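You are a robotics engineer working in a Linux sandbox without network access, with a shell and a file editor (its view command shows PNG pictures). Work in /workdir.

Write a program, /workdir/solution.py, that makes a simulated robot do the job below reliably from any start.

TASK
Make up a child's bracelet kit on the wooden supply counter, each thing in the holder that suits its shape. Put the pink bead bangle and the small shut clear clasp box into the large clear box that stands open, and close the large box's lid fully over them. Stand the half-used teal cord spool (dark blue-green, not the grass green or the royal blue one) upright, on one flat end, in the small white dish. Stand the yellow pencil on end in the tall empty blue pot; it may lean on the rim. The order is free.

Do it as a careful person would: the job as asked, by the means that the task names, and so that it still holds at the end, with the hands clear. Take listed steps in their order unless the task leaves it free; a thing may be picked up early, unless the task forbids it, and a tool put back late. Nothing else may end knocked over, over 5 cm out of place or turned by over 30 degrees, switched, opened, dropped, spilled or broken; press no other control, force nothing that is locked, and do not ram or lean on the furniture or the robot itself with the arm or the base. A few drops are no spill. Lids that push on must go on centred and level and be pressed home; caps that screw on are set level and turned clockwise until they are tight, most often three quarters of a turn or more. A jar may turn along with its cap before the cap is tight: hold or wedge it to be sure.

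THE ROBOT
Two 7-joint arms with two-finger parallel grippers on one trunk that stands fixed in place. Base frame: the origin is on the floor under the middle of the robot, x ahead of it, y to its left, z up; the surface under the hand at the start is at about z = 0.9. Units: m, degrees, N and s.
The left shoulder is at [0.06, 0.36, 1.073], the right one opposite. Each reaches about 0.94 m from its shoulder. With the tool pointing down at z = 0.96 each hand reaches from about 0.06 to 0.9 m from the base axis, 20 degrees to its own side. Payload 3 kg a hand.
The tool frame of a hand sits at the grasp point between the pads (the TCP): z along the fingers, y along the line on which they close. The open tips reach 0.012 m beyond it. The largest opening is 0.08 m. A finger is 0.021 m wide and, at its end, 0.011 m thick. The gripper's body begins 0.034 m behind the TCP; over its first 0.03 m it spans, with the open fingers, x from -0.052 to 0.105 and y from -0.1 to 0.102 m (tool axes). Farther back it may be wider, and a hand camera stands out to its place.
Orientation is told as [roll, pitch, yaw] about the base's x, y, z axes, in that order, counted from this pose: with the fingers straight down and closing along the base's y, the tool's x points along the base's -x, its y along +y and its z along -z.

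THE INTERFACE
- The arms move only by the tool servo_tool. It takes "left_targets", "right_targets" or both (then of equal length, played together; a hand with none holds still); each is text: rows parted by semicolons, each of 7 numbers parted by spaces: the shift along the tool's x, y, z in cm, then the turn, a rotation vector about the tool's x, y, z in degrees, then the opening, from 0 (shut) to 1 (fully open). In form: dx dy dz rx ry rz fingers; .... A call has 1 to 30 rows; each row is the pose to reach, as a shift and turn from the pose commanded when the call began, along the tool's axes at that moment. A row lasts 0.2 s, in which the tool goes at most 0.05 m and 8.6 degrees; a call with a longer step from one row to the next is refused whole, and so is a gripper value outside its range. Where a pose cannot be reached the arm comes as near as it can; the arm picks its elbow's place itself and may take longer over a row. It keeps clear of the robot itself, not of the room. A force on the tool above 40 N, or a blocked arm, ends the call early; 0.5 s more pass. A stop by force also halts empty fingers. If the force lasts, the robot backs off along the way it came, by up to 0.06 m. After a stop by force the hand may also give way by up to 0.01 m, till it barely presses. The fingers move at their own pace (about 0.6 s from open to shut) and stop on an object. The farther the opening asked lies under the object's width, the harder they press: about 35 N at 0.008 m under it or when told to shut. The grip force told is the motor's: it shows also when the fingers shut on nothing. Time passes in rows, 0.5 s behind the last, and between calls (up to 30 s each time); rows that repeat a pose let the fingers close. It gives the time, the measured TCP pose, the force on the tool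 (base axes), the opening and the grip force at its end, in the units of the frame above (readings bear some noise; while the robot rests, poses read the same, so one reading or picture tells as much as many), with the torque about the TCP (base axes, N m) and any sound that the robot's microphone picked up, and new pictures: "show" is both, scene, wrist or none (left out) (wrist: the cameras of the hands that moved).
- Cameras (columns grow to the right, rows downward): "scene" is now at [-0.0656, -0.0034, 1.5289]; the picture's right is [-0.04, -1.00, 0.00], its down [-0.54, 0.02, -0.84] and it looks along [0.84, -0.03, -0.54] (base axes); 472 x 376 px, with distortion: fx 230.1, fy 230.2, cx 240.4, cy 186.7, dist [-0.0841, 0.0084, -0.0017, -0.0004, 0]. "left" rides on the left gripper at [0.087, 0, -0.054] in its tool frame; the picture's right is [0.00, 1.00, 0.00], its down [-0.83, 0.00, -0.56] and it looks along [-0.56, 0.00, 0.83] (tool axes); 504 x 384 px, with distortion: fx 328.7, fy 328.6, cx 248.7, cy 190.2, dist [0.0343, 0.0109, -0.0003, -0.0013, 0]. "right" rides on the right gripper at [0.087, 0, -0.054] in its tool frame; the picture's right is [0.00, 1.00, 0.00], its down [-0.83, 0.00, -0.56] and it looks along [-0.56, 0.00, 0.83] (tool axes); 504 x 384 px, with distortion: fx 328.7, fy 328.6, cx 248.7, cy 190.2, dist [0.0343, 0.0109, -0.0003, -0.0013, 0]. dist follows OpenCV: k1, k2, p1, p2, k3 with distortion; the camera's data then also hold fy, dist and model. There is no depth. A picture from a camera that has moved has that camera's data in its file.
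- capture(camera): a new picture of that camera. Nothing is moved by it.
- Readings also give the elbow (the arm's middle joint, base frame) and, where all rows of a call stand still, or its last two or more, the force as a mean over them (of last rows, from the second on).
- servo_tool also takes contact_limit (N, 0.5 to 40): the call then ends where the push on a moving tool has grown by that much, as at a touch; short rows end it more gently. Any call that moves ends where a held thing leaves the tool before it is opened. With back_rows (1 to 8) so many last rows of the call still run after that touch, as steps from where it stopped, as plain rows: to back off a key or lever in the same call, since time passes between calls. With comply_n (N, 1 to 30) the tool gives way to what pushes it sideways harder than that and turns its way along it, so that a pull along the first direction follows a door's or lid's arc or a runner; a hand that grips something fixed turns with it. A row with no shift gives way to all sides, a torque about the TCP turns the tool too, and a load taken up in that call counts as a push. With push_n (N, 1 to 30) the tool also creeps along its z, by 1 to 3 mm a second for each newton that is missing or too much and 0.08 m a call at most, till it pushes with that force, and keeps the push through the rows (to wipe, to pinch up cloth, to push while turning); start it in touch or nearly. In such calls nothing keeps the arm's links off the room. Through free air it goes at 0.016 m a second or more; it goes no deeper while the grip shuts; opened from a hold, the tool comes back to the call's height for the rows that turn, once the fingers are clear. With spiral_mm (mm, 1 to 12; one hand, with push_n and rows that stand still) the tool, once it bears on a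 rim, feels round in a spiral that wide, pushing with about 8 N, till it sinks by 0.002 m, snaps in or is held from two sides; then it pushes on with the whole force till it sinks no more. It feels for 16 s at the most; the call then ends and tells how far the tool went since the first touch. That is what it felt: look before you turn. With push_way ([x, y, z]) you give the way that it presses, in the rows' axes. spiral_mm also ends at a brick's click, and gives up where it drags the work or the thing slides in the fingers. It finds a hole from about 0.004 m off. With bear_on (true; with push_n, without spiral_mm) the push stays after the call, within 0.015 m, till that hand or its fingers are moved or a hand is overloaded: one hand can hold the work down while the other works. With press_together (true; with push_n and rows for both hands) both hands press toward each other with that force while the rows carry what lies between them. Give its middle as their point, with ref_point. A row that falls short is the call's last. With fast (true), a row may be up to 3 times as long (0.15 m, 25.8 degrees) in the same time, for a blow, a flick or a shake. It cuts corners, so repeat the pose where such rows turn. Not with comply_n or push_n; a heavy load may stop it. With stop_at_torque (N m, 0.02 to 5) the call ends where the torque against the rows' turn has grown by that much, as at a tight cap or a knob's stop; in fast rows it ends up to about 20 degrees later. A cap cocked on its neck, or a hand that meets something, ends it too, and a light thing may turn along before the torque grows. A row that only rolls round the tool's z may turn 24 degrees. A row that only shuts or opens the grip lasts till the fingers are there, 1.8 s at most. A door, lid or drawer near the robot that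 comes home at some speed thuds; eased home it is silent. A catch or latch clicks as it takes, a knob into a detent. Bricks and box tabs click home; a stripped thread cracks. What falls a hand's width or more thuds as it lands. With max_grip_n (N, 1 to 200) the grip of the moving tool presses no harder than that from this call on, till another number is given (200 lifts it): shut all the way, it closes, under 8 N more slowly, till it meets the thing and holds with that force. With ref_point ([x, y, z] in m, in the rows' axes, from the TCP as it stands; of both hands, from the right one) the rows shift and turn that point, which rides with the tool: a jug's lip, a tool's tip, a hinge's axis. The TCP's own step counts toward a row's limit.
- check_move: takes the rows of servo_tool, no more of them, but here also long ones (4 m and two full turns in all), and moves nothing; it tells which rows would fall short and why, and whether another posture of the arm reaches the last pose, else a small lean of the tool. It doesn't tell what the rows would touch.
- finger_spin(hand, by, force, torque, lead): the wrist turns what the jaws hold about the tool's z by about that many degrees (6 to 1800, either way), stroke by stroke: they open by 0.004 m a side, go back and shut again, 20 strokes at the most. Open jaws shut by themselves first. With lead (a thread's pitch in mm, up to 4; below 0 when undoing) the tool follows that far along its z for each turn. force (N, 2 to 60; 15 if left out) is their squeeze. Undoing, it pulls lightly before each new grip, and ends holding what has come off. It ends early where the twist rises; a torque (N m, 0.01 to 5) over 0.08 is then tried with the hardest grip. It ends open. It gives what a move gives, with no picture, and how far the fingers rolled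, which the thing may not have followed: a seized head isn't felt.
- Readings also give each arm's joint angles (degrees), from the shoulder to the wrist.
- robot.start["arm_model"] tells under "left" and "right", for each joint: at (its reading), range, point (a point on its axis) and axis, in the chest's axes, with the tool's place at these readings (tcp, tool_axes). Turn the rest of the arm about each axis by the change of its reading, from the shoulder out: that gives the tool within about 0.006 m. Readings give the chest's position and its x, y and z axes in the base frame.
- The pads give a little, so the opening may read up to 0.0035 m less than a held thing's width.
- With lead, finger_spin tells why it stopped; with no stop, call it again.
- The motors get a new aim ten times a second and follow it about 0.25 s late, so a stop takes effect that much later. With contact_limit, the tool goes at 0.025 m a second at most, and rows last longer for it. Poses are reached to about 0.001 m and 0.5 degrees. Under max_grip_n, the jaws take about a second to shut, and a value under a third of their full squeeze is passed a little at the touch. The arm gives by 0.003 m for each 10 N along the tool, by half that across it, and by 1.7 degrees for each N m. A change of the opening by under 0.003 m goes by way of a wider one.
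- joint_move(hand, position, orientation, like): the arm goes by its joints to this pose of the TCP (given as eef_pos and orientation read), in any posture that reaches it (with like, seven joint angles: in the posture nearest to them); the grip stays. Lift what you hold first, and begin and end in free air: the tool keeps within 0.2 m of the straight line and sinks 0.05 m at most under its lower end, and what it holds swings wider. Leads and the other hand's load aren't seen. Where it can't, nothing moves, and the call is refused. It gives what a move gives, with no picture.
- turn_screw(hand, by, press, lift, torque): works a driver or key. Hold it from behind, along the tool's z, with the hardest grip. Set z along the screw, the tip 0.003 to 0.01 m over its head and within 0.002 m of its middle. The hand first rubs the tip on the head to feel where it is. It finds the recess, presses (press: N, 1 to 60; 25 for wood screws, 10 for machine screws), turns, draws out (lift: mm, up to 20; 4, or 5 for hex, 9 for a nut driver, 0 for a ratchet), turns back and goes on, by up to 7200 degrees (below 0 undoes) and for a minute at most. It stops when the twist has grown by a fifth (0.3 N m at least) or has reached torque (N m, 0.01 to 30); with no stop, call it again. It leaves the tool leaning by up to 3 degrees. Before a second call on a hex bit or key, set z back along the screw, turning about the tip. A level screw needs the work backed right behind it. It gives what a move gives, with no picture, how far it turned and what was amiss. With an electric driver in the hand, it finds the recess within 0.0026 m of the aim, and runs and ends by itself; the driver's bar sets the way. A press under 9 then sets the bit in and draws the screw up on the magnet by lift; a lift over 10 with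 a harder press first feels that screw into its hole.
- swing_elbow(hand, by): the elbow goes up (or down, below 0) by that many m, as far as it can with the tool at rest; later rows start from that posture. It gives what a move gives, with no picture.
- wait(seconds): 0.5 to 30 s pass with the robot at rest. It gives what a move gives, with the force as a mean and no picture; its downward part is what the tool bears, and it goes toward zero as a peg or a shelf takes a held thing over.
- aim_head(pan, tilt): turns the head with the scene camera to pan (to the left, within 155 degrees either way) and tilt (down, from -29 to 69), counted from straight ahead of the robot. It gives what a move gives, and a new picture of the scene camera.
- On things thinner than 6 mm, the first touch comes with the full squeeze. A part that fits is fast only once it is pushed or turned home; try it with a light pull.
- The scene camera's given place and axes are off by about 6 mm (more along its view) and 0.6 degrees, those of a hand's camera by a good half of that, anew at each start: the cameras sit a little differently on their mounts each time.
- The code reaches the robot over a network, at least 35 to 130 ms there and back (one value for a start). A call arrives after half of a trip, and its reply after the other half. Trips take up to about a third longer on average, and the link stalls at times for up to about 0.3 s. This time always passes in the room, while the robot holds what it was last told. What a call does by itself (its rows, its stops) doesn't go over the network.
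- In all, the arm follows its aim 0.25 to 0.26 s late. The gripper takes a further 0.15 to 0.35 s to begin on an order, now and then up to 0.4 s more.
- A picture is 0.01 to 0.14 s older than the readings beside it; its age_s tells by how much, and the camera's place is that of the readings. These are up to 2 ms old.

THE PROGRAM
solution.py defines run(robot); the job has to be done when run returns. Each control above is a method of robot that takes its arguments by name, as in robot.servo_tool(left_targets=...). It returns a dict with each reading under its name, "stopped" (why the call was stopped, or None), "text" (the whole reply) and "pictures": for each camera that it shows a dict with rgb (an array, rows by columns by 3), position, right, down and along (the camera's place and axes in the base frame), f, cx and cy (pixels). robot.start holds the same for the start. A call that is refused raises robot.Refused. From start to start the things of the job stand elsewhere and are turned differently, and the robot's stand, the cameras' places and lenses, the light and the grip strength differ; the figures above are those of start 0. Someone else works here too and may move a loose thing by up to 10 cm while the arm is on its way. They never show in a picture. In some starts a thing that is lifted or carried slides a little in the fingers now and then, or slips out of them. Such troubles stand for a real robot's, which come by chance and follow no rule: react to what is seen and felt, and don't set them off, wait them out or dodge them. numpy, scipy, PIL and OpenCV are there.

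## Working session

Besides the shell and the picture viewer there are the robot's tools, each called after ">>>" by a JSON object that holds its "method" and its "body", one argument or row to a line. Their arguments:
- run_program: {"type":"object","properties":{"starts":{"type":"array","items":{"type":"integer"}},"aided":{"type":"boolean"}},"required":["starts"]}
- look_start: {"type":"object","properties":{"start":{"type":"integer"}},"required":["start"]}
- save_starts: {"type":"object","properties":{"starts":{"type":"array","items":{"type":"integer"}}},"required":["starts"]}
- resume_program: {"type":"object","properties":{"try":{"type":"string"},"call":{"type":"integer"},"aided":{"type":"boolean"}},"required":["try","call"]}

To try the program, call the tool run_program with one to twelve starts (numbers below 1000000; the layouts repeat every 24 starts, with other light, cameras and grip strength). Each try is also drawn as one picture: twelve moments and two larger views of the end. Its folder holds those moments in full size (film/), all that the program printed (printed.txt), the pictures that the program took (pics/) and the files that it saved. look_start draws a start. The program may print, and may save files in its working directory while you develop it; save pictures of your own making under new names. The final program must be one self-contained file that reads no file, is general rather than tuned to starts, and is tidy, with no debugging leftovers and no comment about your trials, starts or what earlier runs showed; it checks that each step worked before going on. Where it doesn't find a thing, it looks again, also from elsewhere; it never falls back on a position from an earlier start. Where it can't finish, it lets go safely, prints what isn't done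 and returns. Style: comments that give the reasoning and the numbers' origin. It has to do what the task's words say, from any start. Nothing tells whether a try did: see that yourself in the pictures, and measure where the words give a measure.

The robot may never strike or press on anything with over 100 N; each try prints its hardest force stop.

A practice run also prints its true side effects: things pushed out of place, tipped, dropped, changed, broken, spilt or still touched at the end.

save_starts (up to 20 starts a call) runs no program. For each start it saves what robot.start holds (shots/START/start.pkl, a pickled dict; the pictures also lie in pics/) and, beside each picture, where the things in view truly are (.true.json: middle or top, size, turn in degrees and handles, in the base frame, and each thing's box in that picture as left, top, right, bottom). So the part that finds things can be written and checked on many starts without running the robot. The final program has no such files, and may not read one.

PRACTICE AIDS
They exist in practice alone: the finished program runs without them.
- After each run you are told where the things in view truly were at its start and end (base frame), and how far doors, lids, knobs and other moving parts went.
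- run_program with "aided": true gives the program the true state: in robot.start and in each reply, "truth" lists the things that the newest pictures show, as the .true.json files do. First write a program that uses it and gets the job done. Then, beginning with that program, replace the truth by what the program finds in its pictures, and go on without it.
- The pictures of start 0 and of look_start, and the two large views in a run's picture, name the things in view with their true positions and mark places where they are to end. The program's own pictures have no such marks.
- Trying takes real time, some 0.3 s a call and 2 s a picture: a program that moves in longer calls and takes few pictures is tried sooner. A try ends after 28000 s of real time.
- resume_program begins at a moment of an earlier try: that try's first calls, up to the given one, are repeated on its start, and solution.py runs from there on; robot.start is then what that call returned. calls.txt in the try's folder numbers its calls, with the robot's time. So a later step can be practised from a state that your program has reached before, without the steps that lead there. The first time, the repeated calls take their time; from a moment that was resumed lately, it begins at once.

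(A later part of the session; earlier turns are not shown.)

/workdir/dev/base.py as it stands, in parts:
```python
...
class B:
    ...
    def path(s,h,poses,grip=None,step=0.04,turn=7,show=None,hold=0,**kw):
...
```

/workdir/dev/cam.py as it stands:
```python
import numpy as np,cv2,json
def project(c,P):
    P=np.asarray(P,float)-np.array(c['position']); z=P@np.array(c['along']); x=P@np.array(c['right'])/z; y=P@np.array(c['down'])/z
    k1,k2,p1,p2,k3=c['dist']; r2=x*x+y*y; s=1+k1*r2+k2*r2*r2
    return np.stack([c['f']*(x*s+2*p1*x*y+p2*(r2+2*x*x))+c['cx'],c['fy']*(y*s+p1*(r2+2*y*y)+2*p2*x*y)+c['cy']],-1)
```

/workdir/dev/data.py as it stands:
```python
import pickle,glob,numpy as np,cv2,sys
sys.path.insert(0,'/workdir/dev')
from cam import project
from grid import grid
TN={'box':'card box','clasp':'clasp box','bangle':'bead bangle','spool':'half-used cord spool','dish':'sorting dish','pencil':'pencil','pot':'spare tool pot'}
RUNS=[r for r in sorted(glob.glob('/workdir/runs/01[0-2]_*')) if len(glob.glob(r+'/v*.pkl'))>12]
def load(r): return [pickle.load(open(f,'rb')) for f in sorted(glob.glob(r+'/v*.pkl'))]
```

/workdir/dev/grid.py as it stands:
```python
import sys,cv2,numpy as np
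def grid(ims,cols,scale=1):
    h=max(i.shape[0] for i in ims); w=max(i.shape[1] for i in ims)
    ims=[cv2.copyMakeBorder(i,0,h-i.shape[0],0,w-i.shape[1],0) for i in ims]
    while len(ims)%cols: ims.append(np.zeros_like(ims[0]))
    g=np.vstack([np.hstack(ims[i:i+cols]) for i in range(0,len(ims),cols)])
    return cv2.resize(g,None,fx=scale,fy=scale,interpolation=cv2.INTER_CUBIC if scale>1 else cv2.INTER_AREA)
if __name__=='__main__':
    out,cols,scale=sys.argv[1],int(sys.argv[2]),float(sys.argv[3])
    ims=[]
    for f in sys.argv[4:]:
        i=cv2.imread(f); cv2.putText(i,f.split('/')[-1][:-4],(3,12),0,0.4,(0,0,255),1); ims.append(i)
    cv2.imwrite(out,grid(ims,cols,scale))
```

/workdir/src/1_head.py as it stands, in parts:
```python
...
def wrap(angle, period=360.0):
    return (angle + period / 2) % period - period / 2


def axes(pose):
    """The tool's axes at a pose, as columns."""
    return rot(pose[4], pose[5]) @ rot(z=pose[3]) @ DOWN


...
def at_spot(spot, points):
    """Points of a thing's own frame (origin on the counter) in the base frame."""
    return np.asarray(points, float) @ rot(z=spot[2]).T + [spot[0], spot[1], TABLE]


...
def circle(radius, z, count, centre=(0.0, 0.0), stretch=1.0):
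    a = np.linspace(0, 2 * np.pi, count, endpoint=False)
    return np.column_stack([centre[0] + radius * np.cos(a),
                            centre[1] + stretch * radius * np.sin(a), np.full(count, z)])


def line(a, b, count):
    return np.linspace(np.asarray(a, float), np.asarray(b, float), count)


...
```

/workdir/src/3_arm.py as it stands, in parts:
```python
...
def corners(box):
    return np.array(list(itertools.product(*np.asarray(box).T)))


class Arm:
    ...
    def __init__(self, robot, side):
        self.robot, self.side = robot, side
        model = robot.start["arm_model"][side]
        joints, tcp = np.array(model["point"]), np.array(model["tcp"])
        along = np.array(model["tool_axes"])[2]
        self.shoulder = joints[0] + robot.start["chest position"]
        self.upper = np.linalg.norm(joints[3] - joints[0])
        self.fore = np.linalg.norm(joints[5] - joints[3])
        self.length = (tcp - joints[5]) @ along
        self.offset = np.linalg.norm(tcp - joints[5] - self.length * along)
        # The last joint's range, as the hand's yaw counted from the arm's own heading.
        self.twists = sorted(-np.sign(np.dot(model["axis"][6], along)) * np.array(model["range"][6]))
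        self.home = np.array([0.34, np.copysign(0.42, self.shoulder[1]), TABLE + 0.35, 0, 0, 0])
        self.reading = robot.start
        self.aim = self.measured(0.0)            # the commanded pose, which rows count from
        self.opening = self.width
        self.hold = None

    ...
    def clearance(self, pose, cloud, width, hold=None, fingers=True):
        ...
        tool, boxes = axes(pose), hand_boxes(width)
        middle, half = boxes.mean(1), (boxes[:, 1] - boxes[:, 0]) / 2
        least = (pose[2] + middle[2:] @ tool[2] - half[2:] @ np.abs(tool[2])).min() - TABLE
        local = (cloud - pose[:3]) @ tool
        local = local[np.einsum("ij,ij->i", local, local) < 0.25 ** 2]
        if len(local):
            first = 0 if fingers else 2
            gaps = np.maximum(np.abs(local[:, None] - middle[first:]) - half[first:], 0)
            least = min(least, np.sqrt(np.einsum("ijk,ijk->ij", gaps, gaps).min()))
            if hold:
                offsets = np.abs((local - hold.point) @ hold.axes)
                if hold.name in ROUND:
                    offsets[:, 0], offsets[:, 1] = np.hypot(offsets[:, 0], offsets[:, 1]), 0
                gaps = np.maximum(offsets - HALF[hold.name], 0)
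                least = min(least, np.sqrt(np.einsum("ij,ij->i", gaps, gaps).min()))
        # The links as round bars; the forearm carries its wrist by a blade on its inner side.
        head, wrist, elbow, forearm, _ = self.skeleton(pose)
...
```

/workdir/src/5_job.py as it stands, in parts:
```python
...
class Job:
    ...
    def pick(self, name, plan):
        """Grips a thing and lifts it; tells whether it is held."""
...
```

View /workdir/dev/g.png

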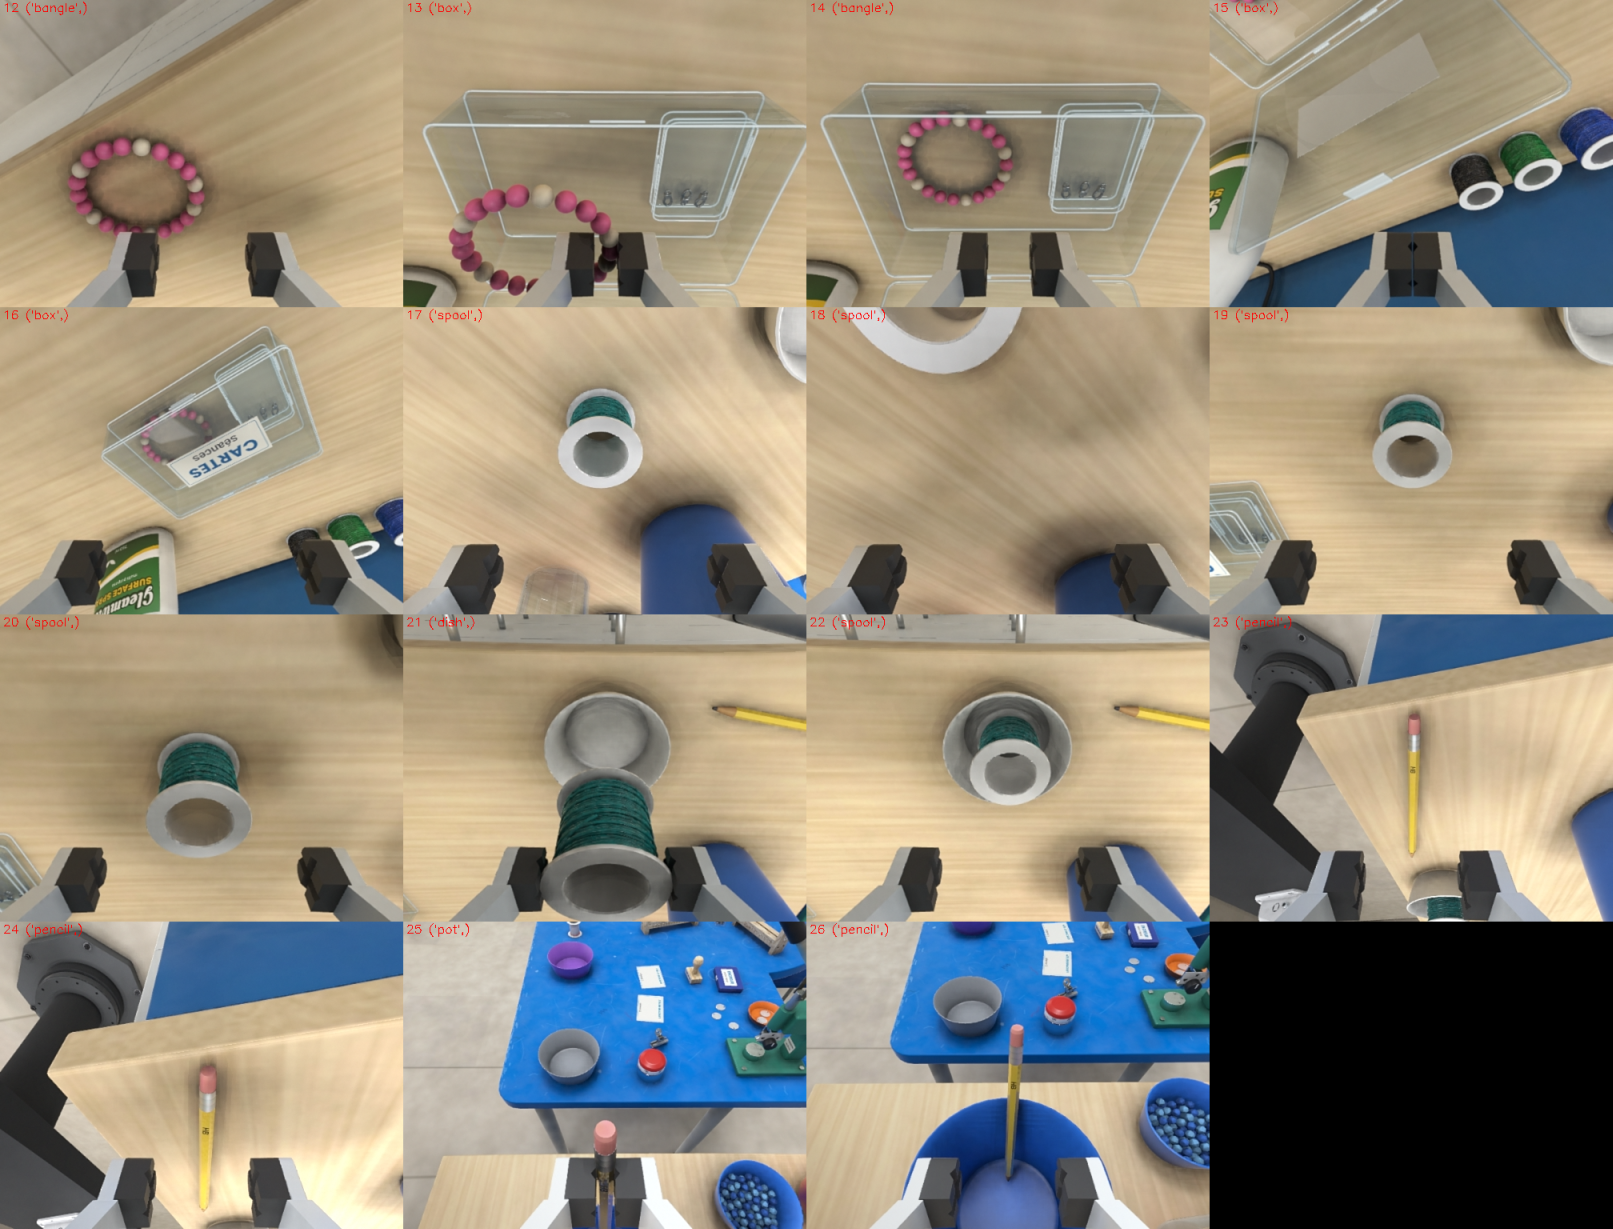

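```bash
cd /workdir; cat > src/2a_view.py <<'E'

# ----------------------------------------------------------------------------- pictures

COLOURS = ("wood", "grey", "pink", "yellow", "teal", "green", "blue", "red", "haze",
           "not grey", "not pink", "not yellow", "not blue", "not red")
WAYS = 8                                  # lines are sorted into this many directions
CHANNEL = {name: i for i, name in enumerate(COLOURS)} | {"wire": len(COLOURS), "edge": len(COLOURS) + WAYS}
UNSEEN = 0.25                             # what a hidden point counts: more than a miss, less than a hit


def ramp(value, zero, one):
    return np.clip((value - zero) / (one - zero), 0, 1)


def smooth(image, sigma):
    return cv2.GaussianBlur(image, (0, 0), sigma)


def slope(image, dx, dy):
    return cv2.Sobel(image, cv2.CV_32F, dx, dy) / (8 if dx + dy == 1 else 4)


def channels(rgb, pixel):
    """How much each pixel, which spans this many m, is of each colour and of each kind of line.

    Colours are logarithms of ratios, counted from the counter's wood in the same picture:
    that takes out the exposure, the colour cast and most of the shade.
    """
    red, light, blue = np.log(rgb.astype(np.float32) + 8).transpose(2, 0, 1)
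    u, v = smooth(red - light, 0.7), smooth(blue - light, 0.7)
    woody = (0.02 < u) & (u < 0.35) & (-0.5 < v) & (v < -0.17) & (light > 4.2)
    wood = [np.median(c[woody]) for c in (u, v, light)] if woody.mean() > 0.02 else (0.14, -0.27, 5.2)
    u, v, light = u - wood[0], v - wood[1], light - wood[2]
    haze = v - u                          # white and clear things are bluer than wood; its grain is not
    lit = ramp(light, -2.2, -1.8)
    found = {
        "wood": ramp(np.hypot(u, v), 0.2, 0.1) * ramp(light, -1.1, -0.8),
        "grey": ramp(haze, 0.1, 0.2) * ramp(np.hypot(u + 0.11, v - 0.2), 0.24, 0.15) * ramp(light, -1.1, -0.8),
        "pink": ramp(u, 0.12, 0.28) * ramp(v, 0.12, 0.25) * ramp(u - v, 0.55, 0.35) * lit,
        "yellow": ramp(v, -0.12, -0.35) * ramp(np.abs(u), 0.3, 0.18) * lit,
        "teal": ramp(u, -0.28, -0.48) * ramp(v, -0.06, 0.06) * ramp(v, 0.5, 0.36) * lit,
        "green": ramp(u, -0.25, -0.45) * ramp(v, 0.02, -0.1) * lit,
        "blue": ramp(v, 0.38, 0.55) * ramp(u, -0.1, -0.25) * lit,
        "red": ramp(u - v, 0.3, 0.55) * ramp(v, 0.05, 0.2) * lit,
        "haze": ramp(smooth(haze, 1.5), 0.0, 0.06) * ramp(haze, 0.5, 0.4)}
    planes = [1 - found[name[4:]] if name.startswith("not ") else found[name] for name in COLOURS]

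    # The rims of the clear boxes show as pale wires 1.5 mm wide; other things have edges.
    sigma = np.clip(0.0006 / pixel, 1.0, 2.2)
    pale = smooth(haze + 0.5 * light, sigma)
    xx, xy, yy = (slope(pale, *order) * sigma ** 2 for order in ((2, 0), (1, 1), (0, 2)))
    steps = [(slope(c, 1, 0), slope(c, 0, 1)) for c in (smooth(0.6 * light, 1.0), smooth(u, 0.8), smooth(v, 0.8))]
    wires, edges = [], []
    for angle in np.arange(WAYS) * np.pi / WAYS:
        c, s = np.float32([np.cos(angle), np.sin(angle)])
        along, across = c * c * xx + 2 * c * s * xy + s * s * yy, s * s * xx - 2 * c * s * xy + c * c * yy
        wires.append(-across - np.abs(along))
        edges.append(sum(np.abs(c * y - s * x) - np.abs(c * x + s * y) for x, y in steps))
    planes += [1 - np.exp(-np.maximum(w - 0.004, 0) / 0.02) for w in wires]
    planes += [1 - np.exp(-np.maximum(e - 0.008, 0) / 0.05) for e in edges]
    return planes
E
cat > dev/t1.py <<'E'
import sys; sys.path.insert(0,'/workdir/dev')
from data import *
exec(open('/workdir/src/1_head.py').read()+open('/workdir/src/2a_view.py').read())
import time
ims=[]
for r,i in eval(sys.argv[1]):
    v=load('/workdir/runs/'+r)[i]; p=v['pic']
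    pixel=(p['position'][2]-0.92)/max(-p['along'][2],0.5)/p['f']
    t=time.time(); P=channels(p['rgb'],pixel); print(time.time()-t,pixel)
    c=lambda n:P[CHANNEL[n]]
    a=np.zeros(p['rgb'].shape)
    for n,col in dict(wood=(40,60,80),grey=(200,200,200),pink=(255,0,255),yellow=(0,255,255),teal=(255,255,0),green=(0,200,0),blue=(255,0,0),red=(0,0,255)).items(): a+=c(n)[...,None]*col
    w=np.max(P[CHANNEL['wire']:CHANNEL['wire']+8],0); e=np.max(P[CHANNEL['edge']:CHANNEL['edge']+8],0)
    g=lambda x:np.repeat((255*x)[...,None],3,2).astype(np.uint8)
    ims+=[p['rgb'][...,::-1],a.clip(0,255).astype(np.uint8),g(w),g(e)]
cv2.imwrite('/workdir/dev/g.png',grid(ims,4,0.9))
E
python3 dev/t1.py "[('012_start37',3),('011_start29',4),('012_start34',1),('012_start37',14)]"
```

```text
0.15058517456054688 0.0014192676041226405
0.18246984481811523 0.0014104149246472763
0.10757684707641602 0.001413160895082351
0.0936436653137207 0.000388291027032343
```

View /workdir/dev/g.png

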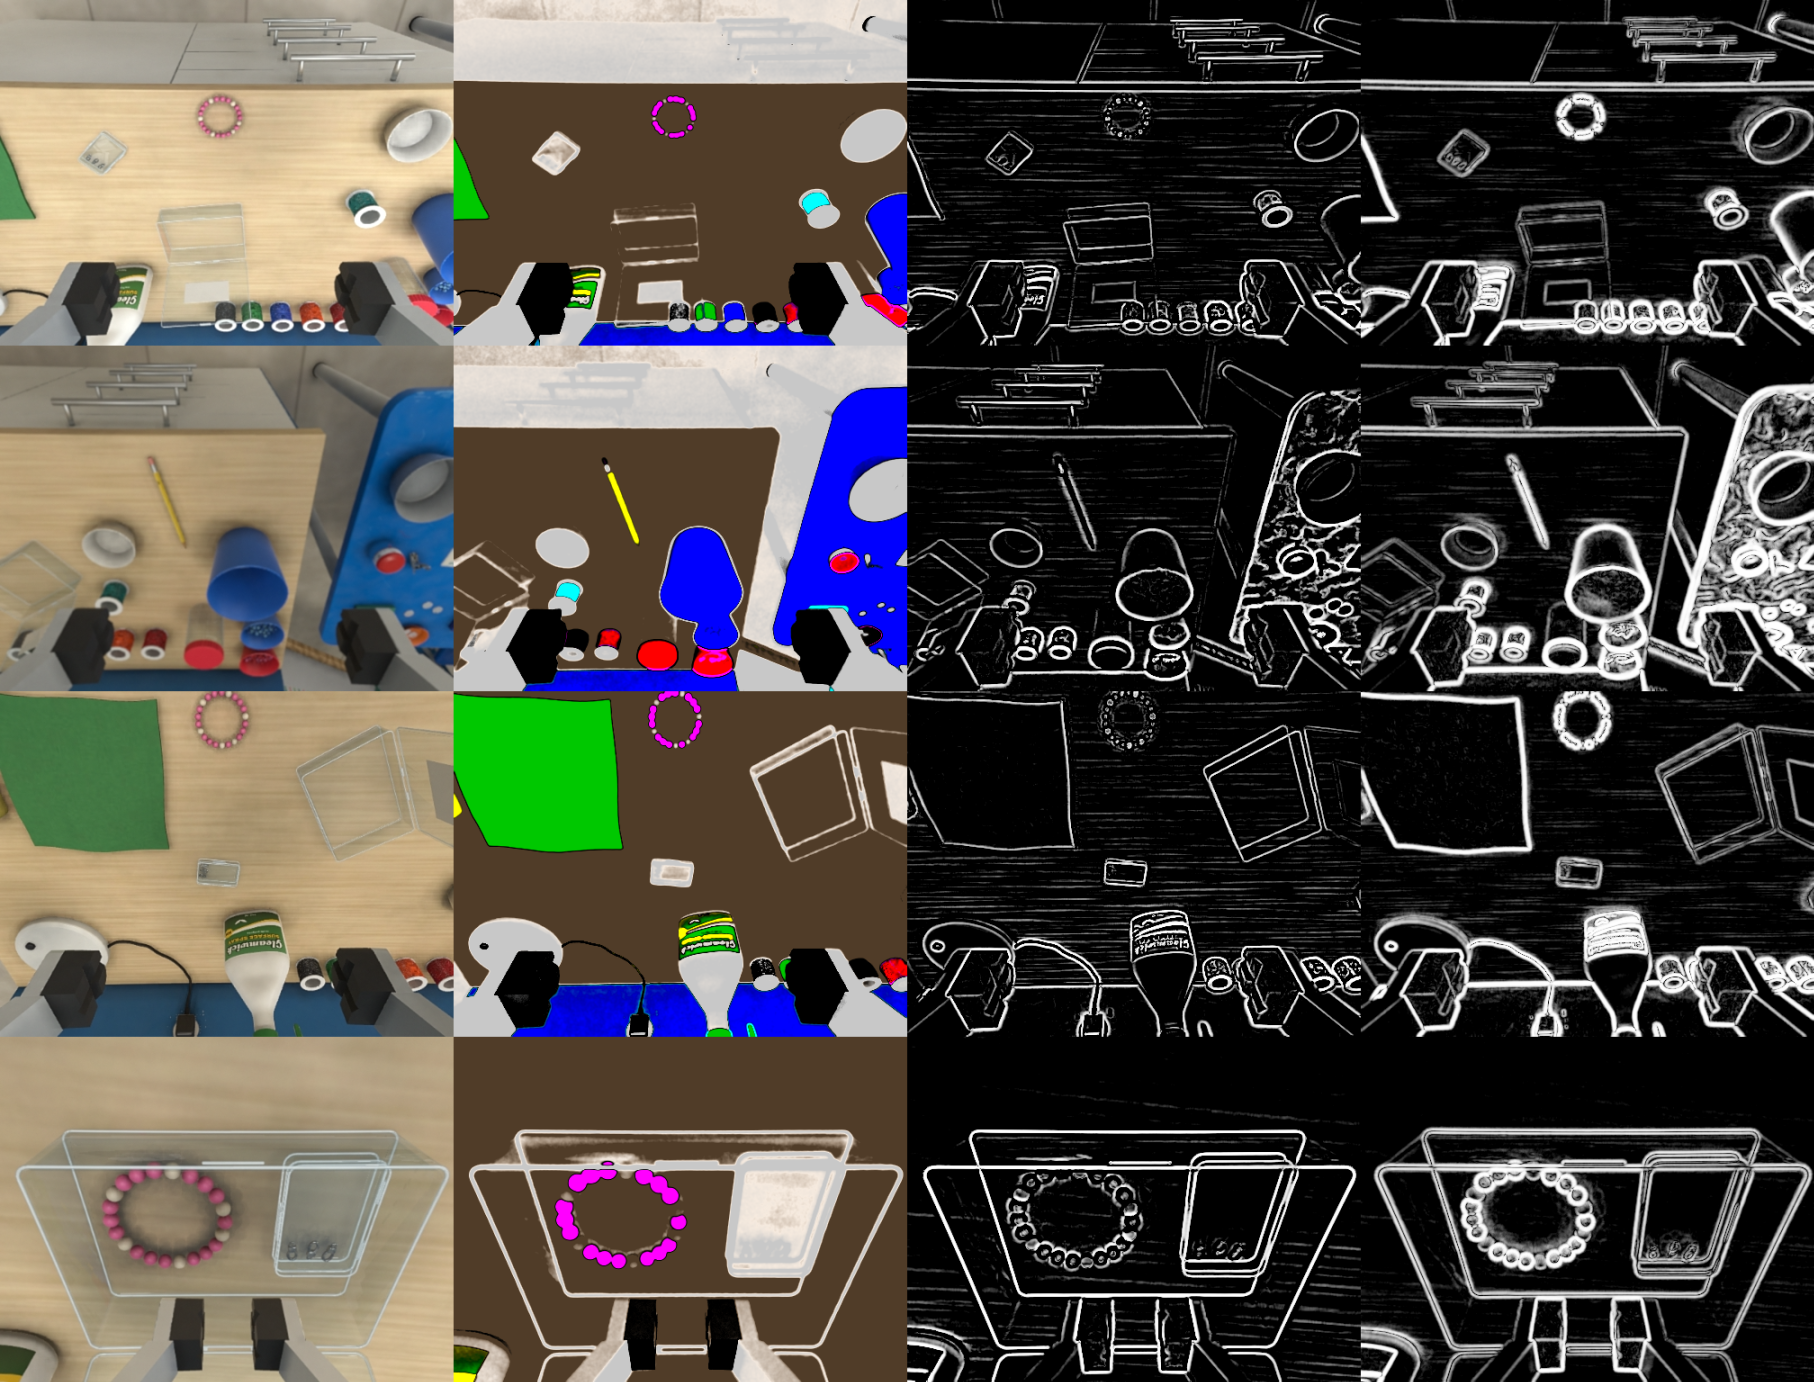

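```bash
cd /workdir; cat >> src/2a_view.py <<'E'


class View:
    """A picture made ready to try shapes on.  hidden: bodies (their corners) that block the view."""

    def __init__(self, picture, hidden=()):
        self.camera, self.eye = picture, np.asarray(picture["position"], float)
        self.axes = np.array([picture["right"], picture["down"], picture["along"]], float)
        pixel = max(self.eye[2] - TABLE - 0.02, 0.05) / max(-self.axes[2, 2], 0.5) / picture["f"]
        covered = np.zeros(picture["rgb"].shape[:2], np.uint8)
        for body in hidden:
            column, row, ahead = self.pixels(body)
            if ahead.sum() > 2:
                outline = cv2.convexHull(np.column_stack([column, row])[ahead].astype(np.int32))
                cv2.fillConvexPoly(covered, outline, 1)
        # A camera that sits 3 mm off on its mount sees the fingers a dozen pixels off.
        self.open = cv2.dilate(covered, np.ones((25, 25))) == 0
        self.open[[0, -1]] = self.open[:, [0, -1]] = False
        # Each level has half the size of the last and keeps the best value round each pixel,
        # so that a shape which is laid on only roughly still meets its lines.
        planes = [(255 * plane * self.open).astype(np.uint8) for plane in channels(picture["rgb"], pixel)]
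        self.levels = []
        for _ in range(5):
            self.levels.append(np.array(planes))
            planes = [cv2.dilate(plane, np.ones((3, 3)))[::2, ::2] for plane in planes]

    def pixels(self, points):
        """Columns and rows of points, and whether they lie ahead of the camera."""
        x, y, z = np.moveaxis((points - self.eye) @ self.axes.T, -1, 0)
        ahead, z = z > 0.01, np.maximum(z, 0.01)
        x, y = x / z, y / z
        # The lens's formula holds only within the picture; its skew terms are under a pixel.
        square = np.minimum(x * x + y * y, 2.5)
        k1, k2 = self.camera["dist"][:2]
        scale = self.camera["f"] * (1 + k1 * square + k2 * square * square)
        return self.camera["cx"] + scale * x, self.camera["cy"] + scale * y, ahead

    def level(self, point, slack):
        """The level at which a miss by slack (m) at this point is forgiven."""
        pixels = slack * self.camera["f"] / np.linalg.norm(point - self.eye)
        return int(np.clip(np.round(np.log2(max(pixels, 1))), 0, len(self.levels) - 1))

    def sample(self, channel, points, tangents=None, level=0):
        """A channel's values at points (on lines that run along the tangents), and which are seen."""
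        column, row, ahead = self.pixels(points)
        index = CHANNEL[channel]
        if tangents is not None:
            to_column, to_row, _ = self.pixels(points + 0.002 * tangents)
            index += np.round(np.arctan2(to_row - row, to_column - column) * WAYS / np.pi).astype(int) % WAYS
        row, column = (np.clip(v + 0.5, 0, size - 1).astype(int) for v, size in zip((row, column), self.open.shape))
        seen = ahead & self.open[row, column]
        return self.levels[level][index, row >> level, column >> level] * seen / 255, seen

    def score(self, shape, origins, turns, level=0):
        """How well a shape fits at each of many frames (0 to 1), and what share of it is seen.

        The mean over its parts is a geometric one: no part can make up for a missing one.
        """
        total = share = 0.0
        turns = turns.transpose(0, 2, 1)
        for part in shape:
            points = origins[:, None] + part.points @ turns
            tangents = None if part.tangents is None else part.tangents @ turns
            values, seen = self.sample(part.channel, points, tangents, level)
            if part.normals is not None:
                seen &= np.einsum("ijk,ijk->ij", self.eye - points, part.normals @ turns) > 0
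            mean = ((values * seen).mean(1) / part.full + 0.1 * UNSEEN) / (seen.mean(1) + 0.1)
            total += part.weight * np.log(0.03 + 1.5 * np.tanh(mean / 1.5))
            share += part.weight * seen.mean(1)
        weights = sum(part.weight for part in shape)
        return np.exp(total / weights), share / weights

    def fit(self, shape, frame, reach):
        """The best frame for a shape near a given one.

        reach: how far it may be shifted along (m) and turned about (degrees) its own axes.
        The best few of many random tries breed the next ones, which scatter less and less.
        """
        random, reach = np.random.default_rng(0), np.asarray(reach, float)
        size = max(np.linalg.norm(part.points, axis=1).max() for part in shape)
        span = max(reach[:3].max(), 0.5 * size * np.radians(reach[3:].max()))
        count = 30 * 2 ** np.count_nonzero(reach)
        tries, scatter = random.uniform(-1, 1, (2 * count, 6)), 0.3
        while True:
            moves = tries * reach
            origins = frame.origin + moves[:, :3] @ frame.axes.T
            turns = frame.axes @ Rotation.from_rotvec(moves[:, 3:], degrees=True).as_matrix()
            scores, shares = self.score(shape, origins, turns, self.level(frame.origin, 0.7 * scatter * span))
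            best = np.argsort(-scores)[:count // 10]
            if scatter * span < 0.0003:
                return Fit(Frame(origins[best[0]], turns[best[0]]), scores[best[0]], shares[best[0]])
            scatter *= 0.62
            children = np.repeat(tries[best], 9, 0)
            tries = np.vstack([tries[best], np.clip(children + random.normal(0, scatter, children.shape), -1, 1)])
E
cat > src/2b_shapes.py <<'E'

# ------------------------------------------------------------------- how the things look

# A place with its axes (as columns), and how well a shape fits there.
Frame = namedtuple("Frame", "origin axes")
Fit = namedtuple("Fit", "frame score share")
# Points of a thing at which a channel should show, at a mean of "full" in a plain view.
# Points on lines have tangents; those that can be seen from one side only have normals.
Part = namedtuple("Part", "channel points full weight tangents normals", defaults=(1.0, 1.0, None, None))


def frame_at(spot, height=0.0):
    return Frame(at_spot(spot, height * UP), rot(z=spot[2]))


def spot_of(frame):
    return np.array([*frame.origin[:2], np.degrees(np.arctan2(frame.axes[1, 0], frame.axes[0, 0]))])


def moved(shape, origin, turn):
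    """A shape set into another frame."""
    def turned(vectors):
        return None if vectors is None else vectors @ turn.T
    return [part._replace(points=origin + turned(part.points), tangents=turned(part.tangents),
                          normals=turned(part.normals)) for part in shape]


def rings(channel, radii, z, count=24, full=1.0, weight=1.0, facing=None, stretch=1.0):
    """Level circles.  facing: they are seen only from within this angle of straight outward."""
    points = np.vstack([circle(r, h, count, stretch=stretch) for r, h in np.broadcast(radii, z)])
    out = np.tile(circle(1.0, 0.0, count), (len(points) // count, 1))
    return Part(channel, points, full, weight, np.cross(UP, out) if channel in ("wire", "edge") else None,
                None if facing is None else out * np.cos(np.radians(facing)) + UP * np.sin(np.radians(facing)))


def outline(x, y, heights, count, full):
    """The wires round a rectangle with these half sizes: a part for each pair of sides."""
    along = [line((0.005 - x, s * y, z), (x - 0.005, s * y, z), count) for s in (1, -1) for z in heights]
    across = [line((s * x, 0.005 - y, z), (s * x, y - 0.005, z), count) for s in (1, -1) for z in heights]
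    return [Part("wire", np.vstack(sides), full, 1.0, np.tile(way, (len(sides) * count, 1)))
            for sides, way in ((along, np.eye(3)[0]), (across, np.eye(3)[1]))]


def patch(channel, x, y, z, count=4, full=1.0, weight=1.0):
    points = [(a, b, z) for a in np.linspace(-x, x, count) for b in np.linspace(-y, y, count)]
    return Part(channel, np.array(points), full, weight)
E
cat > dev/vis.py <<'E'
import sys,time; sys.path.insert(0,'/workdir/dev')
from data import *
import os
exec(''.join(open('/workdir/src/'+f).read() for f in sorted(os.listdir('/workdir/src')) if f[0] in '1234'))
np.set_printoptions(precision=3,suppress=True,linewidth=200)
def hidden(v):
    pose=v['pose']; A=axes(pose); w=v['width']/2; H=[]
    for s in (1,-1):
        H.append(pose[:3]+corners([[-.0105,s*w,-.012],[.0105,s*(w+.012),TIP]])@A.T)
        H.append(pose[:3]+np.vstack([corners([[-.0105,s*w,-.012],[.0105,s*(w+.014),-.01]]),corners([[-.012,s*(w+.006),-.04],[.012,s*(w+.03),-.034]])])@A.T)
    if v['hold'] and v['hold'][0] in('clasp','spool'):
        n,p,a=v['hold']
        pts=corners([-HALF[n],HALF[n]]) if n=='clasp' else np.vstack([circle(SPOOL_R,z,12) for z in(-.023,.023)])
        H.append(pose[:3]+(p+pts@a.T)@A.T)
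    return H
def view(v): return View(v['pic'],hidden(v))
def truth(v,n):
    t=v['T'][TN[n]]; return np.array([*t['centre'][:2],t['yaw']])
def draw(V,shape,frame,im=None,col=None):
    if im is None:
        im=np.ascontiguousarray(V.camera['rgb'][...,::-1]).copy(); im[~V.open]//=2
    for k,p in enumerate(shape):
        P=frame.origin+p.points@frame.axes.T
        c,r,a=V.pixels(P)
        if p.normals is not None: a&=((V.eye-P)*(p.normals@frame.axes.T)).sum(1)>0
        for x,y in zip(c[a],r[a]): cv2.circle(im,(int(x+.5),int(y+.5)),1,col or [(0,0,255),(0,160,0),(255,0,0),(0,0,0),(255,0,255),(0,200,200)][k%6],-1)
    return im
def parts(V,shape,frame):
    out=[]
    for p in shape:
        P=frame.origin+p.points@frame.axes.T
        val,seen=V.sample(p.channel,P,None if p.tangents is None else p.tangents@frame.axes.T)
        if p.normals is not None: seen&=((V.eye-P)*(p.normals@frame.axes.T)).sum(1)>0
        out.append(val[seen].mean() if seen.sum()>2 else np.nan)
    return np.array(out)
E
cat > dev/t2.py <<'E'
from vis import *
from scipy.optimize import minimize
# dimension fits
def dims(name,mk,x0,pick,step):
    vs=[v for r in RUNS for v in load(r) if pick(v)][:24]
    Vs=[view(v) for v in vs]; fr=[frame_at(truth(v,name)) for v in vs]; x=np.array(x0,float)
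    for it in range(4):
        fits=[V.fit(mk(x),f,[.006,.006,0,0,0,4]) for V,f in zip(Vs,fr)]
        for _ in range(2):
          for k in range(len(x)):
            c=[x+np.eye(len(x))[k]*d*step for d in range(-5,6)]
            s=[np.mean([V.score(mk(y),f.frame.origin[None],f.frame.axes[None])[0][0] for V,f in zip(Vs,fits)]) for y in c]
            x=c[int(np.argmax(s))]
        print(name,x*1000,max(s))
    print(np.array([[*(1000*(spot_of(f.frame)-truth(v,name))[:2]),wrap(spot_of(f.frame)[2]-truth(v,name)[2]),f.score,f.share] for f,v in zip(fits,vs)]).T.round(1))
    return [draw(V,mk(x),f.frame) for V,f in zip(Vs,fits)]
a=dims('box',lambda x:outline(x[0],x[1],[x[2]],14,1)+outline(x[3],x[4],[x[5]],14,1),[.074,.054,.001,.074,.054,.035],lambda v:v['tag']==('box',) and v['hold'],.0004)
b=dims('clasp',lambda x:outline(x[0],x[1],x[2:],7,1),[.033,.021,.001,.009,.014],lambda v:v['tag']==('clasp',) and v['width']>.06 and v['T']['clasp box']['foot_top_z'][0]<.9012,.0003)
cv2.imwrite('g.png',grid(a[:4]+b[:4],4,1))
E
cd dev; time python3 t2.py
```

```text
box [74.  54.   0.6 74.  54.  35.4] 0.5983464631470393
box [74.  54.   0.6 74.  54.  35.4] 0.6177390269245565
box [74.  54.   0.6 74.  54.  35.4] 0.6177390269245565
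box [74.  54.   0.6 74.  54.  35.4] 0.6177390269245565
[[-3.5 -2.8 -1.9 -1.6  2.8 -1.9 -1.1 -2.6 -1.   0.2  0.2 -2.5 -0.8 -1.3 -1.3  3.4 -4.1 -3.9 -0.   3.6  3.5  2.7  3.1  3.3]
 [ 0.7  0.6  0.5  0.2 -2.3 -1.4 -1.5  2.4  0.8 -0.2  0.1  1.1 -2.6  5.5  5.8 -2.5 -2.3 -2.5 -2.6  0.6  0.6  4.9  4.  -4.5]
 [-0.6  0.7 -0.2 -0.2  0.8  0.4  0.3 -1.   0.1 -0.3 -0.4  0.1  0.1  0.1  0.1  0.6  0.1 -0.1  0.3  0.5  0.4 -0.4 -0.6 -0.8]
 [ 0.4  0.4  0.6  0.6  0.8  0.6  0.6  0.6  0.5  0.8  0.8  0.6  0.6  0.6  0.6  0.8  0.6  0.6  0.5  0.8  0.7  0.6  0.5  0.6]
 [ 0.6  0.8  0.7  0.8  0.8  0.7  0.8  0.7  0.9  0.7  0.8  0.7  0.8  0.6  0.8  0.8  0.6  0.8  0.8  0.7  0.8  0.7  0.8  0.7]]
clasp [33.  21.3  1.3  9.6 13.1] 0.7105151585450832
clasp [33.  21.6  1.3  9.6 13.1] 0.7543265513881264
clasp [33.  21.6  1.3  9.6 13.1] 0.7742600508105136
clasp [33.  21.6  1.3  9.6 13.1] 0.7742600508105136
[[ 2.9  0.3  4.9  4.2  0.9  0.4 -0.5 -0.8 -0.3 -0.8 -0.4 -0.5 -0.2 -0.6 -0.8 -1.1  0.2 -0.2 -0.1 -0.8  0.8  0.5 -2.4 -3.2]
 [-0.   1.1  1.2  1.1  0.2  0.4  0.1 -0.2 -0.7 -0.7  0.  -0.  -0.6 -0.9  0.  -0.4 -0.1 -0.6 -0.4 -0.7 -0.2  1.  -1.4 -0.5]
 [ 0.3 -0.4 -0.2  0.1 -0.2 -0.3 -0.5 -0.2  0.1  0.1  0.4  0.7  0.1 -0.2  0.  -0.  -0.4  0.1 -0.1 -0.3  0.9  0.7 -0.4 -0. ]
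 [ 0.6  0.6  0.7  0.6  0.8  0.8  0.8  0.8  0.8  0.8  0.8  0.8  0.8  0.8  0.8  0.8  0.8  0.8  0.8  0.8  0.7  0.6  0.7  0.8]
 [ 1.   1.   1.   1.   1.   1.   1.   1.   1.   1.   1.   1.   1.   1.   1.   1.   1.   1.   1.   1.   1.   1.   1.   1. ]]
real	0m55.373s
user	0m53.414s
sys	0m1.719s
```

View /workdir/dev/g.png

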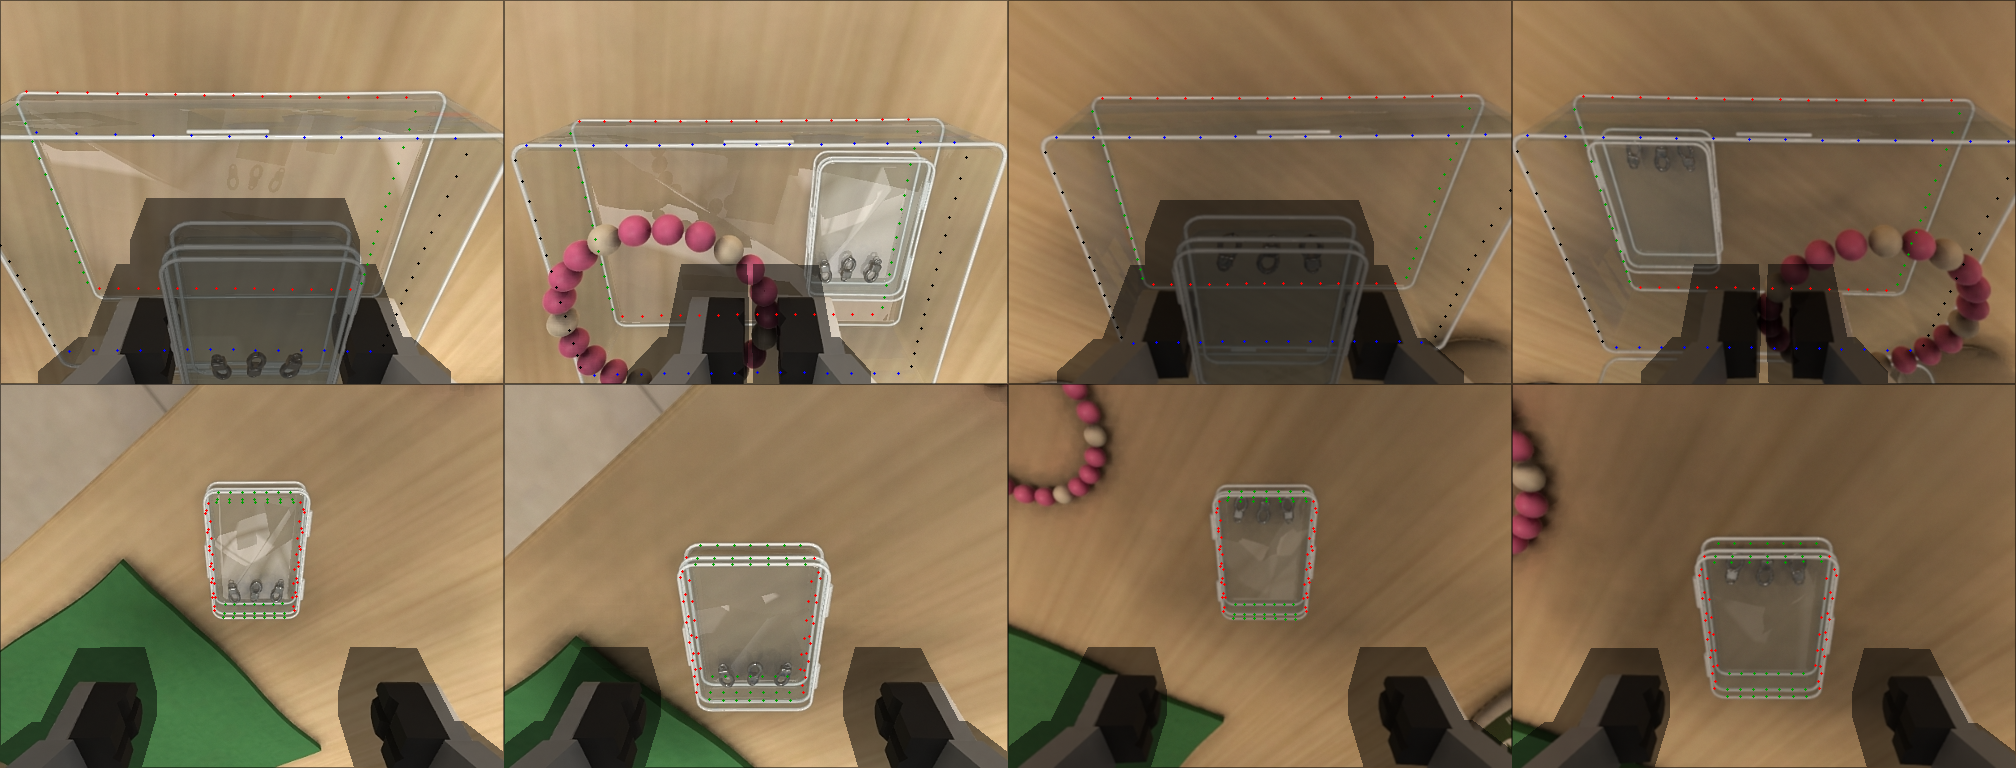

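```bash
cd /workdir/dev; cat > t3.py <<'E'
from vis import *
ims=[]
for r in RUNS[:9]:
    v=load(r)[0]; p=v['pic']; A=axes(v['pose'])
    print(r[-11:],(p['position']-v['pose'][:3])@A*1000,np.array(p['along'])@A,p['f'],p['cx'],p['cy'],p['rgb'].shape,v['width'])
    im=p['rgb'][270:384,40:170,::-1]; im=(255*(im/255.)**0.5).astype(np.uint8)
    ims.append(cv2.resize(im,None,fx=4,fy=4,interpolation=cv2.INTER_CUBIC))
cv2.imwrite('g.png',grid(ims,3,1))
E
python3 t3.py
```

```text
/010_start0 [ 85.705  -0.3   -54.35 ] [-0.561  0.001  0.828] 328.7 248.7 190.2 (384, 504, 3) 0.0801
/010_start3 [ 85.9    -0.206 -54.1  ] [-0.562 -0.001  0.827] 328.7 248.7 190.2 (384, 504, 3) 0.0799
011_start25 [ 86.    0.7 -54.2] [-0.563 -0.001  0.826] 328.7 248.7 190.2 (384, 504, 3) 0.0798
011_start26 [ 87.    0.1 -53.9] [-0.562  0.     0.827] 328.7 248.7 190.2 (384, 504, 3) 0.0798
011_start28 [ 86.506  -0.6   -54.151] [-0.561  0.001  0.828] 328.7 248.7 190.2 (384, 504, 3) 0.0801
011_start29 [ 85.9  -0.3 -53.7] [-0.563  0.     0.827] 328.7 248.7 190.2 (384, 504, 3) 0.0801
011_start31 [ 87.106   0.048 -54.052] [-0.562 -0.002  0.827] 328.7 248.7 190.2 (384, 504, 3) 0.0799
011_start32 [ 84.11    0.2   -51.547] [-0.561 -0.001  0.828] 328.7 248.7 190.2 (384, 504, 3) 0.08
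012_start25 [ 86.1   0.6 -54.2] [-0.563 -0.001  0.826] 328.7 248.7 190.2 (384, 504, 3) 0.0798
```

View /workdir/dev/g.png

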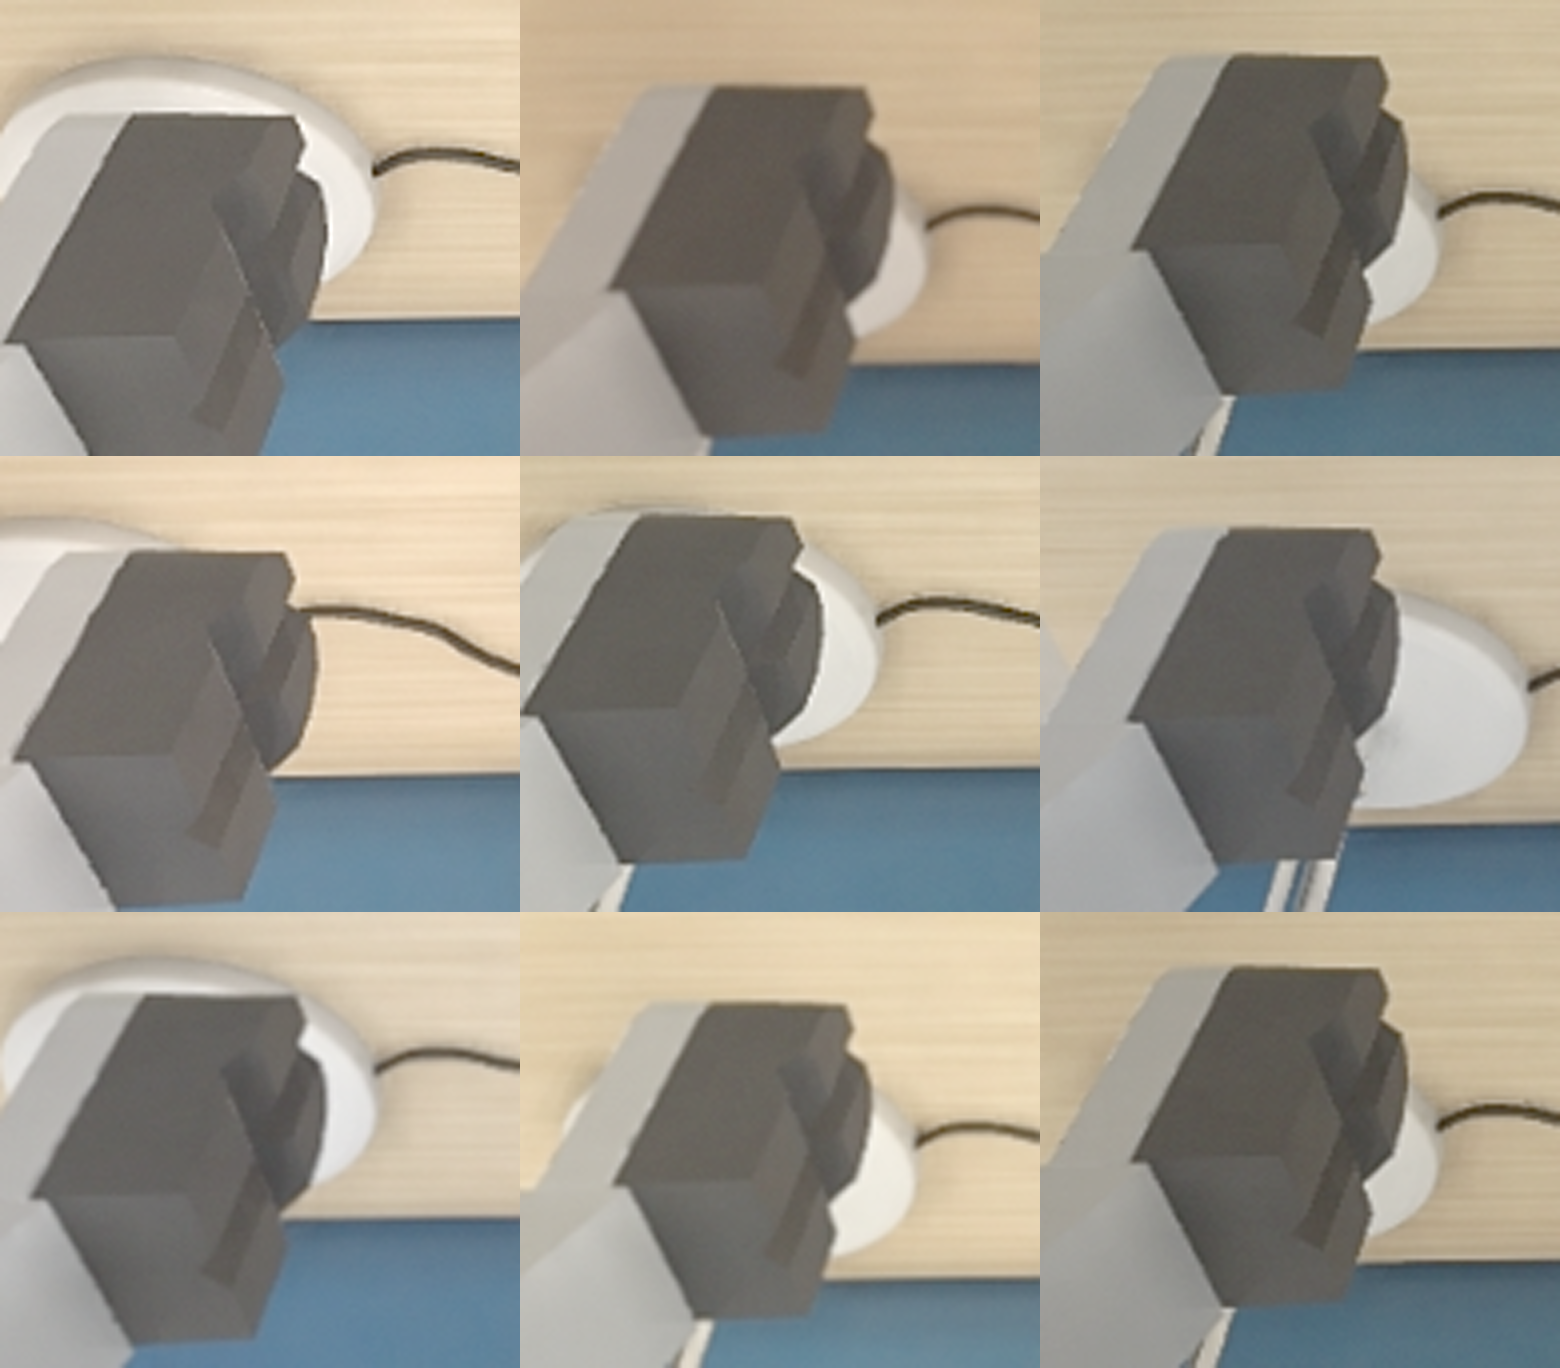

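```bash
cd /workdir/dev; cat > t4.py <<'E'
from vis import *
BX=outline(.074,.054,[.0006],14,1)+outline(.074,.054,[.0354],14,1); CL=outline(.033,.0216,[.0013,.0096,.0131],7,1)
rng=np.random.default_rng(0); res={}
for r in RUNS:
  L=load(r)
  for side in('right','left'):
    obs=[]
    for v in L:
        if v['side']!=side: continue
        if v['tag']==('box',) and v['hold']: obs.append((v,BX,'box'))
        if v['tag']==('clasp',) and v['width']>.06 and v['T']['clasp box']['foot_top_z'][0]<.9012 and v['T']['clasp box']['tilt']<2: obs.append((v,CL,'clasp'))
    if len(obs)<3: continue
    obs=[(view(v),v,s,frame_at(truth(v,n))) for v,s,n in obs[:6]]
    t=rng.uniform(-1,1,(2000,3))*.011; sc=.003
    while sc>.00008:
        s=0
        for V,v,sh,f in obs:
            s=s+V.score(sh,f.origin-t@axes(v['pose']).T,np.repeat(f.axes[None],len(t),0),V.level(f.origin,max(sc*.7,.0007)))[0]
        b=np.argsort(-s)[:30]; best=t[b].mean(0); top=s[b[0]]/len(obs); sc*=.65
        t=np.vstack([t[b],np.repeat(t[b],9,0)+rng.normal(0,sc,(270,3))])
    res[r,side]=best; print(r[-11:],side,len(obs),(best*1000).round(1),round(top,2))
pickle.dump(res,open('camoff.pkl','wb'))
E
time python3 t4.py
```

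```text
/010_start0 right 4 [-4.8 -2.5  7.8] 0.8
/010_start3 right 4 [-2.3 -3.9  4. ] 0.81
011_start25 left 6 [-0.2 -0.1  0.5] 0.76
011_start26 right 4 [-2.2  0.3  3.3] 0.76
011_start28 right 5 [-2.2  2.2  1.4] 0.79
011_start29 right 4 [ 0.1 -0.3 -0.4] 0.77
011_start31 right 4 [-3.  -0.4  2.6] 0.8
011_start32 right 6 [ 8.1  0.8 -5.2] 0.78
012_start25 left 6 [-0.6 -0.4  0.6] 0.77
012_start30 right 4 [-0.7  6.9  3.6] 0.76
012_start34 right 4 [-1.4  3.   0.4] 0.79
012_start35 right 6 [ 4.4 -2.5 -4.4] 0.79
012_start36 right 4 [-2.2  3.  -3.4] 0.75
012_start37 right 4 [ 4.  -1.1 -1.8] 0.81
012_start38 right 4 [-3.3 -1.3  6.7] 0.81
012_start39 right 4 [-1.6 -1.8 -0.6] 0.79
012_start40 right 4 [-2.3  0.3  5.4] 0.75
real	0m19.862s
user	0m18.506s
sys	0m1.499s
```

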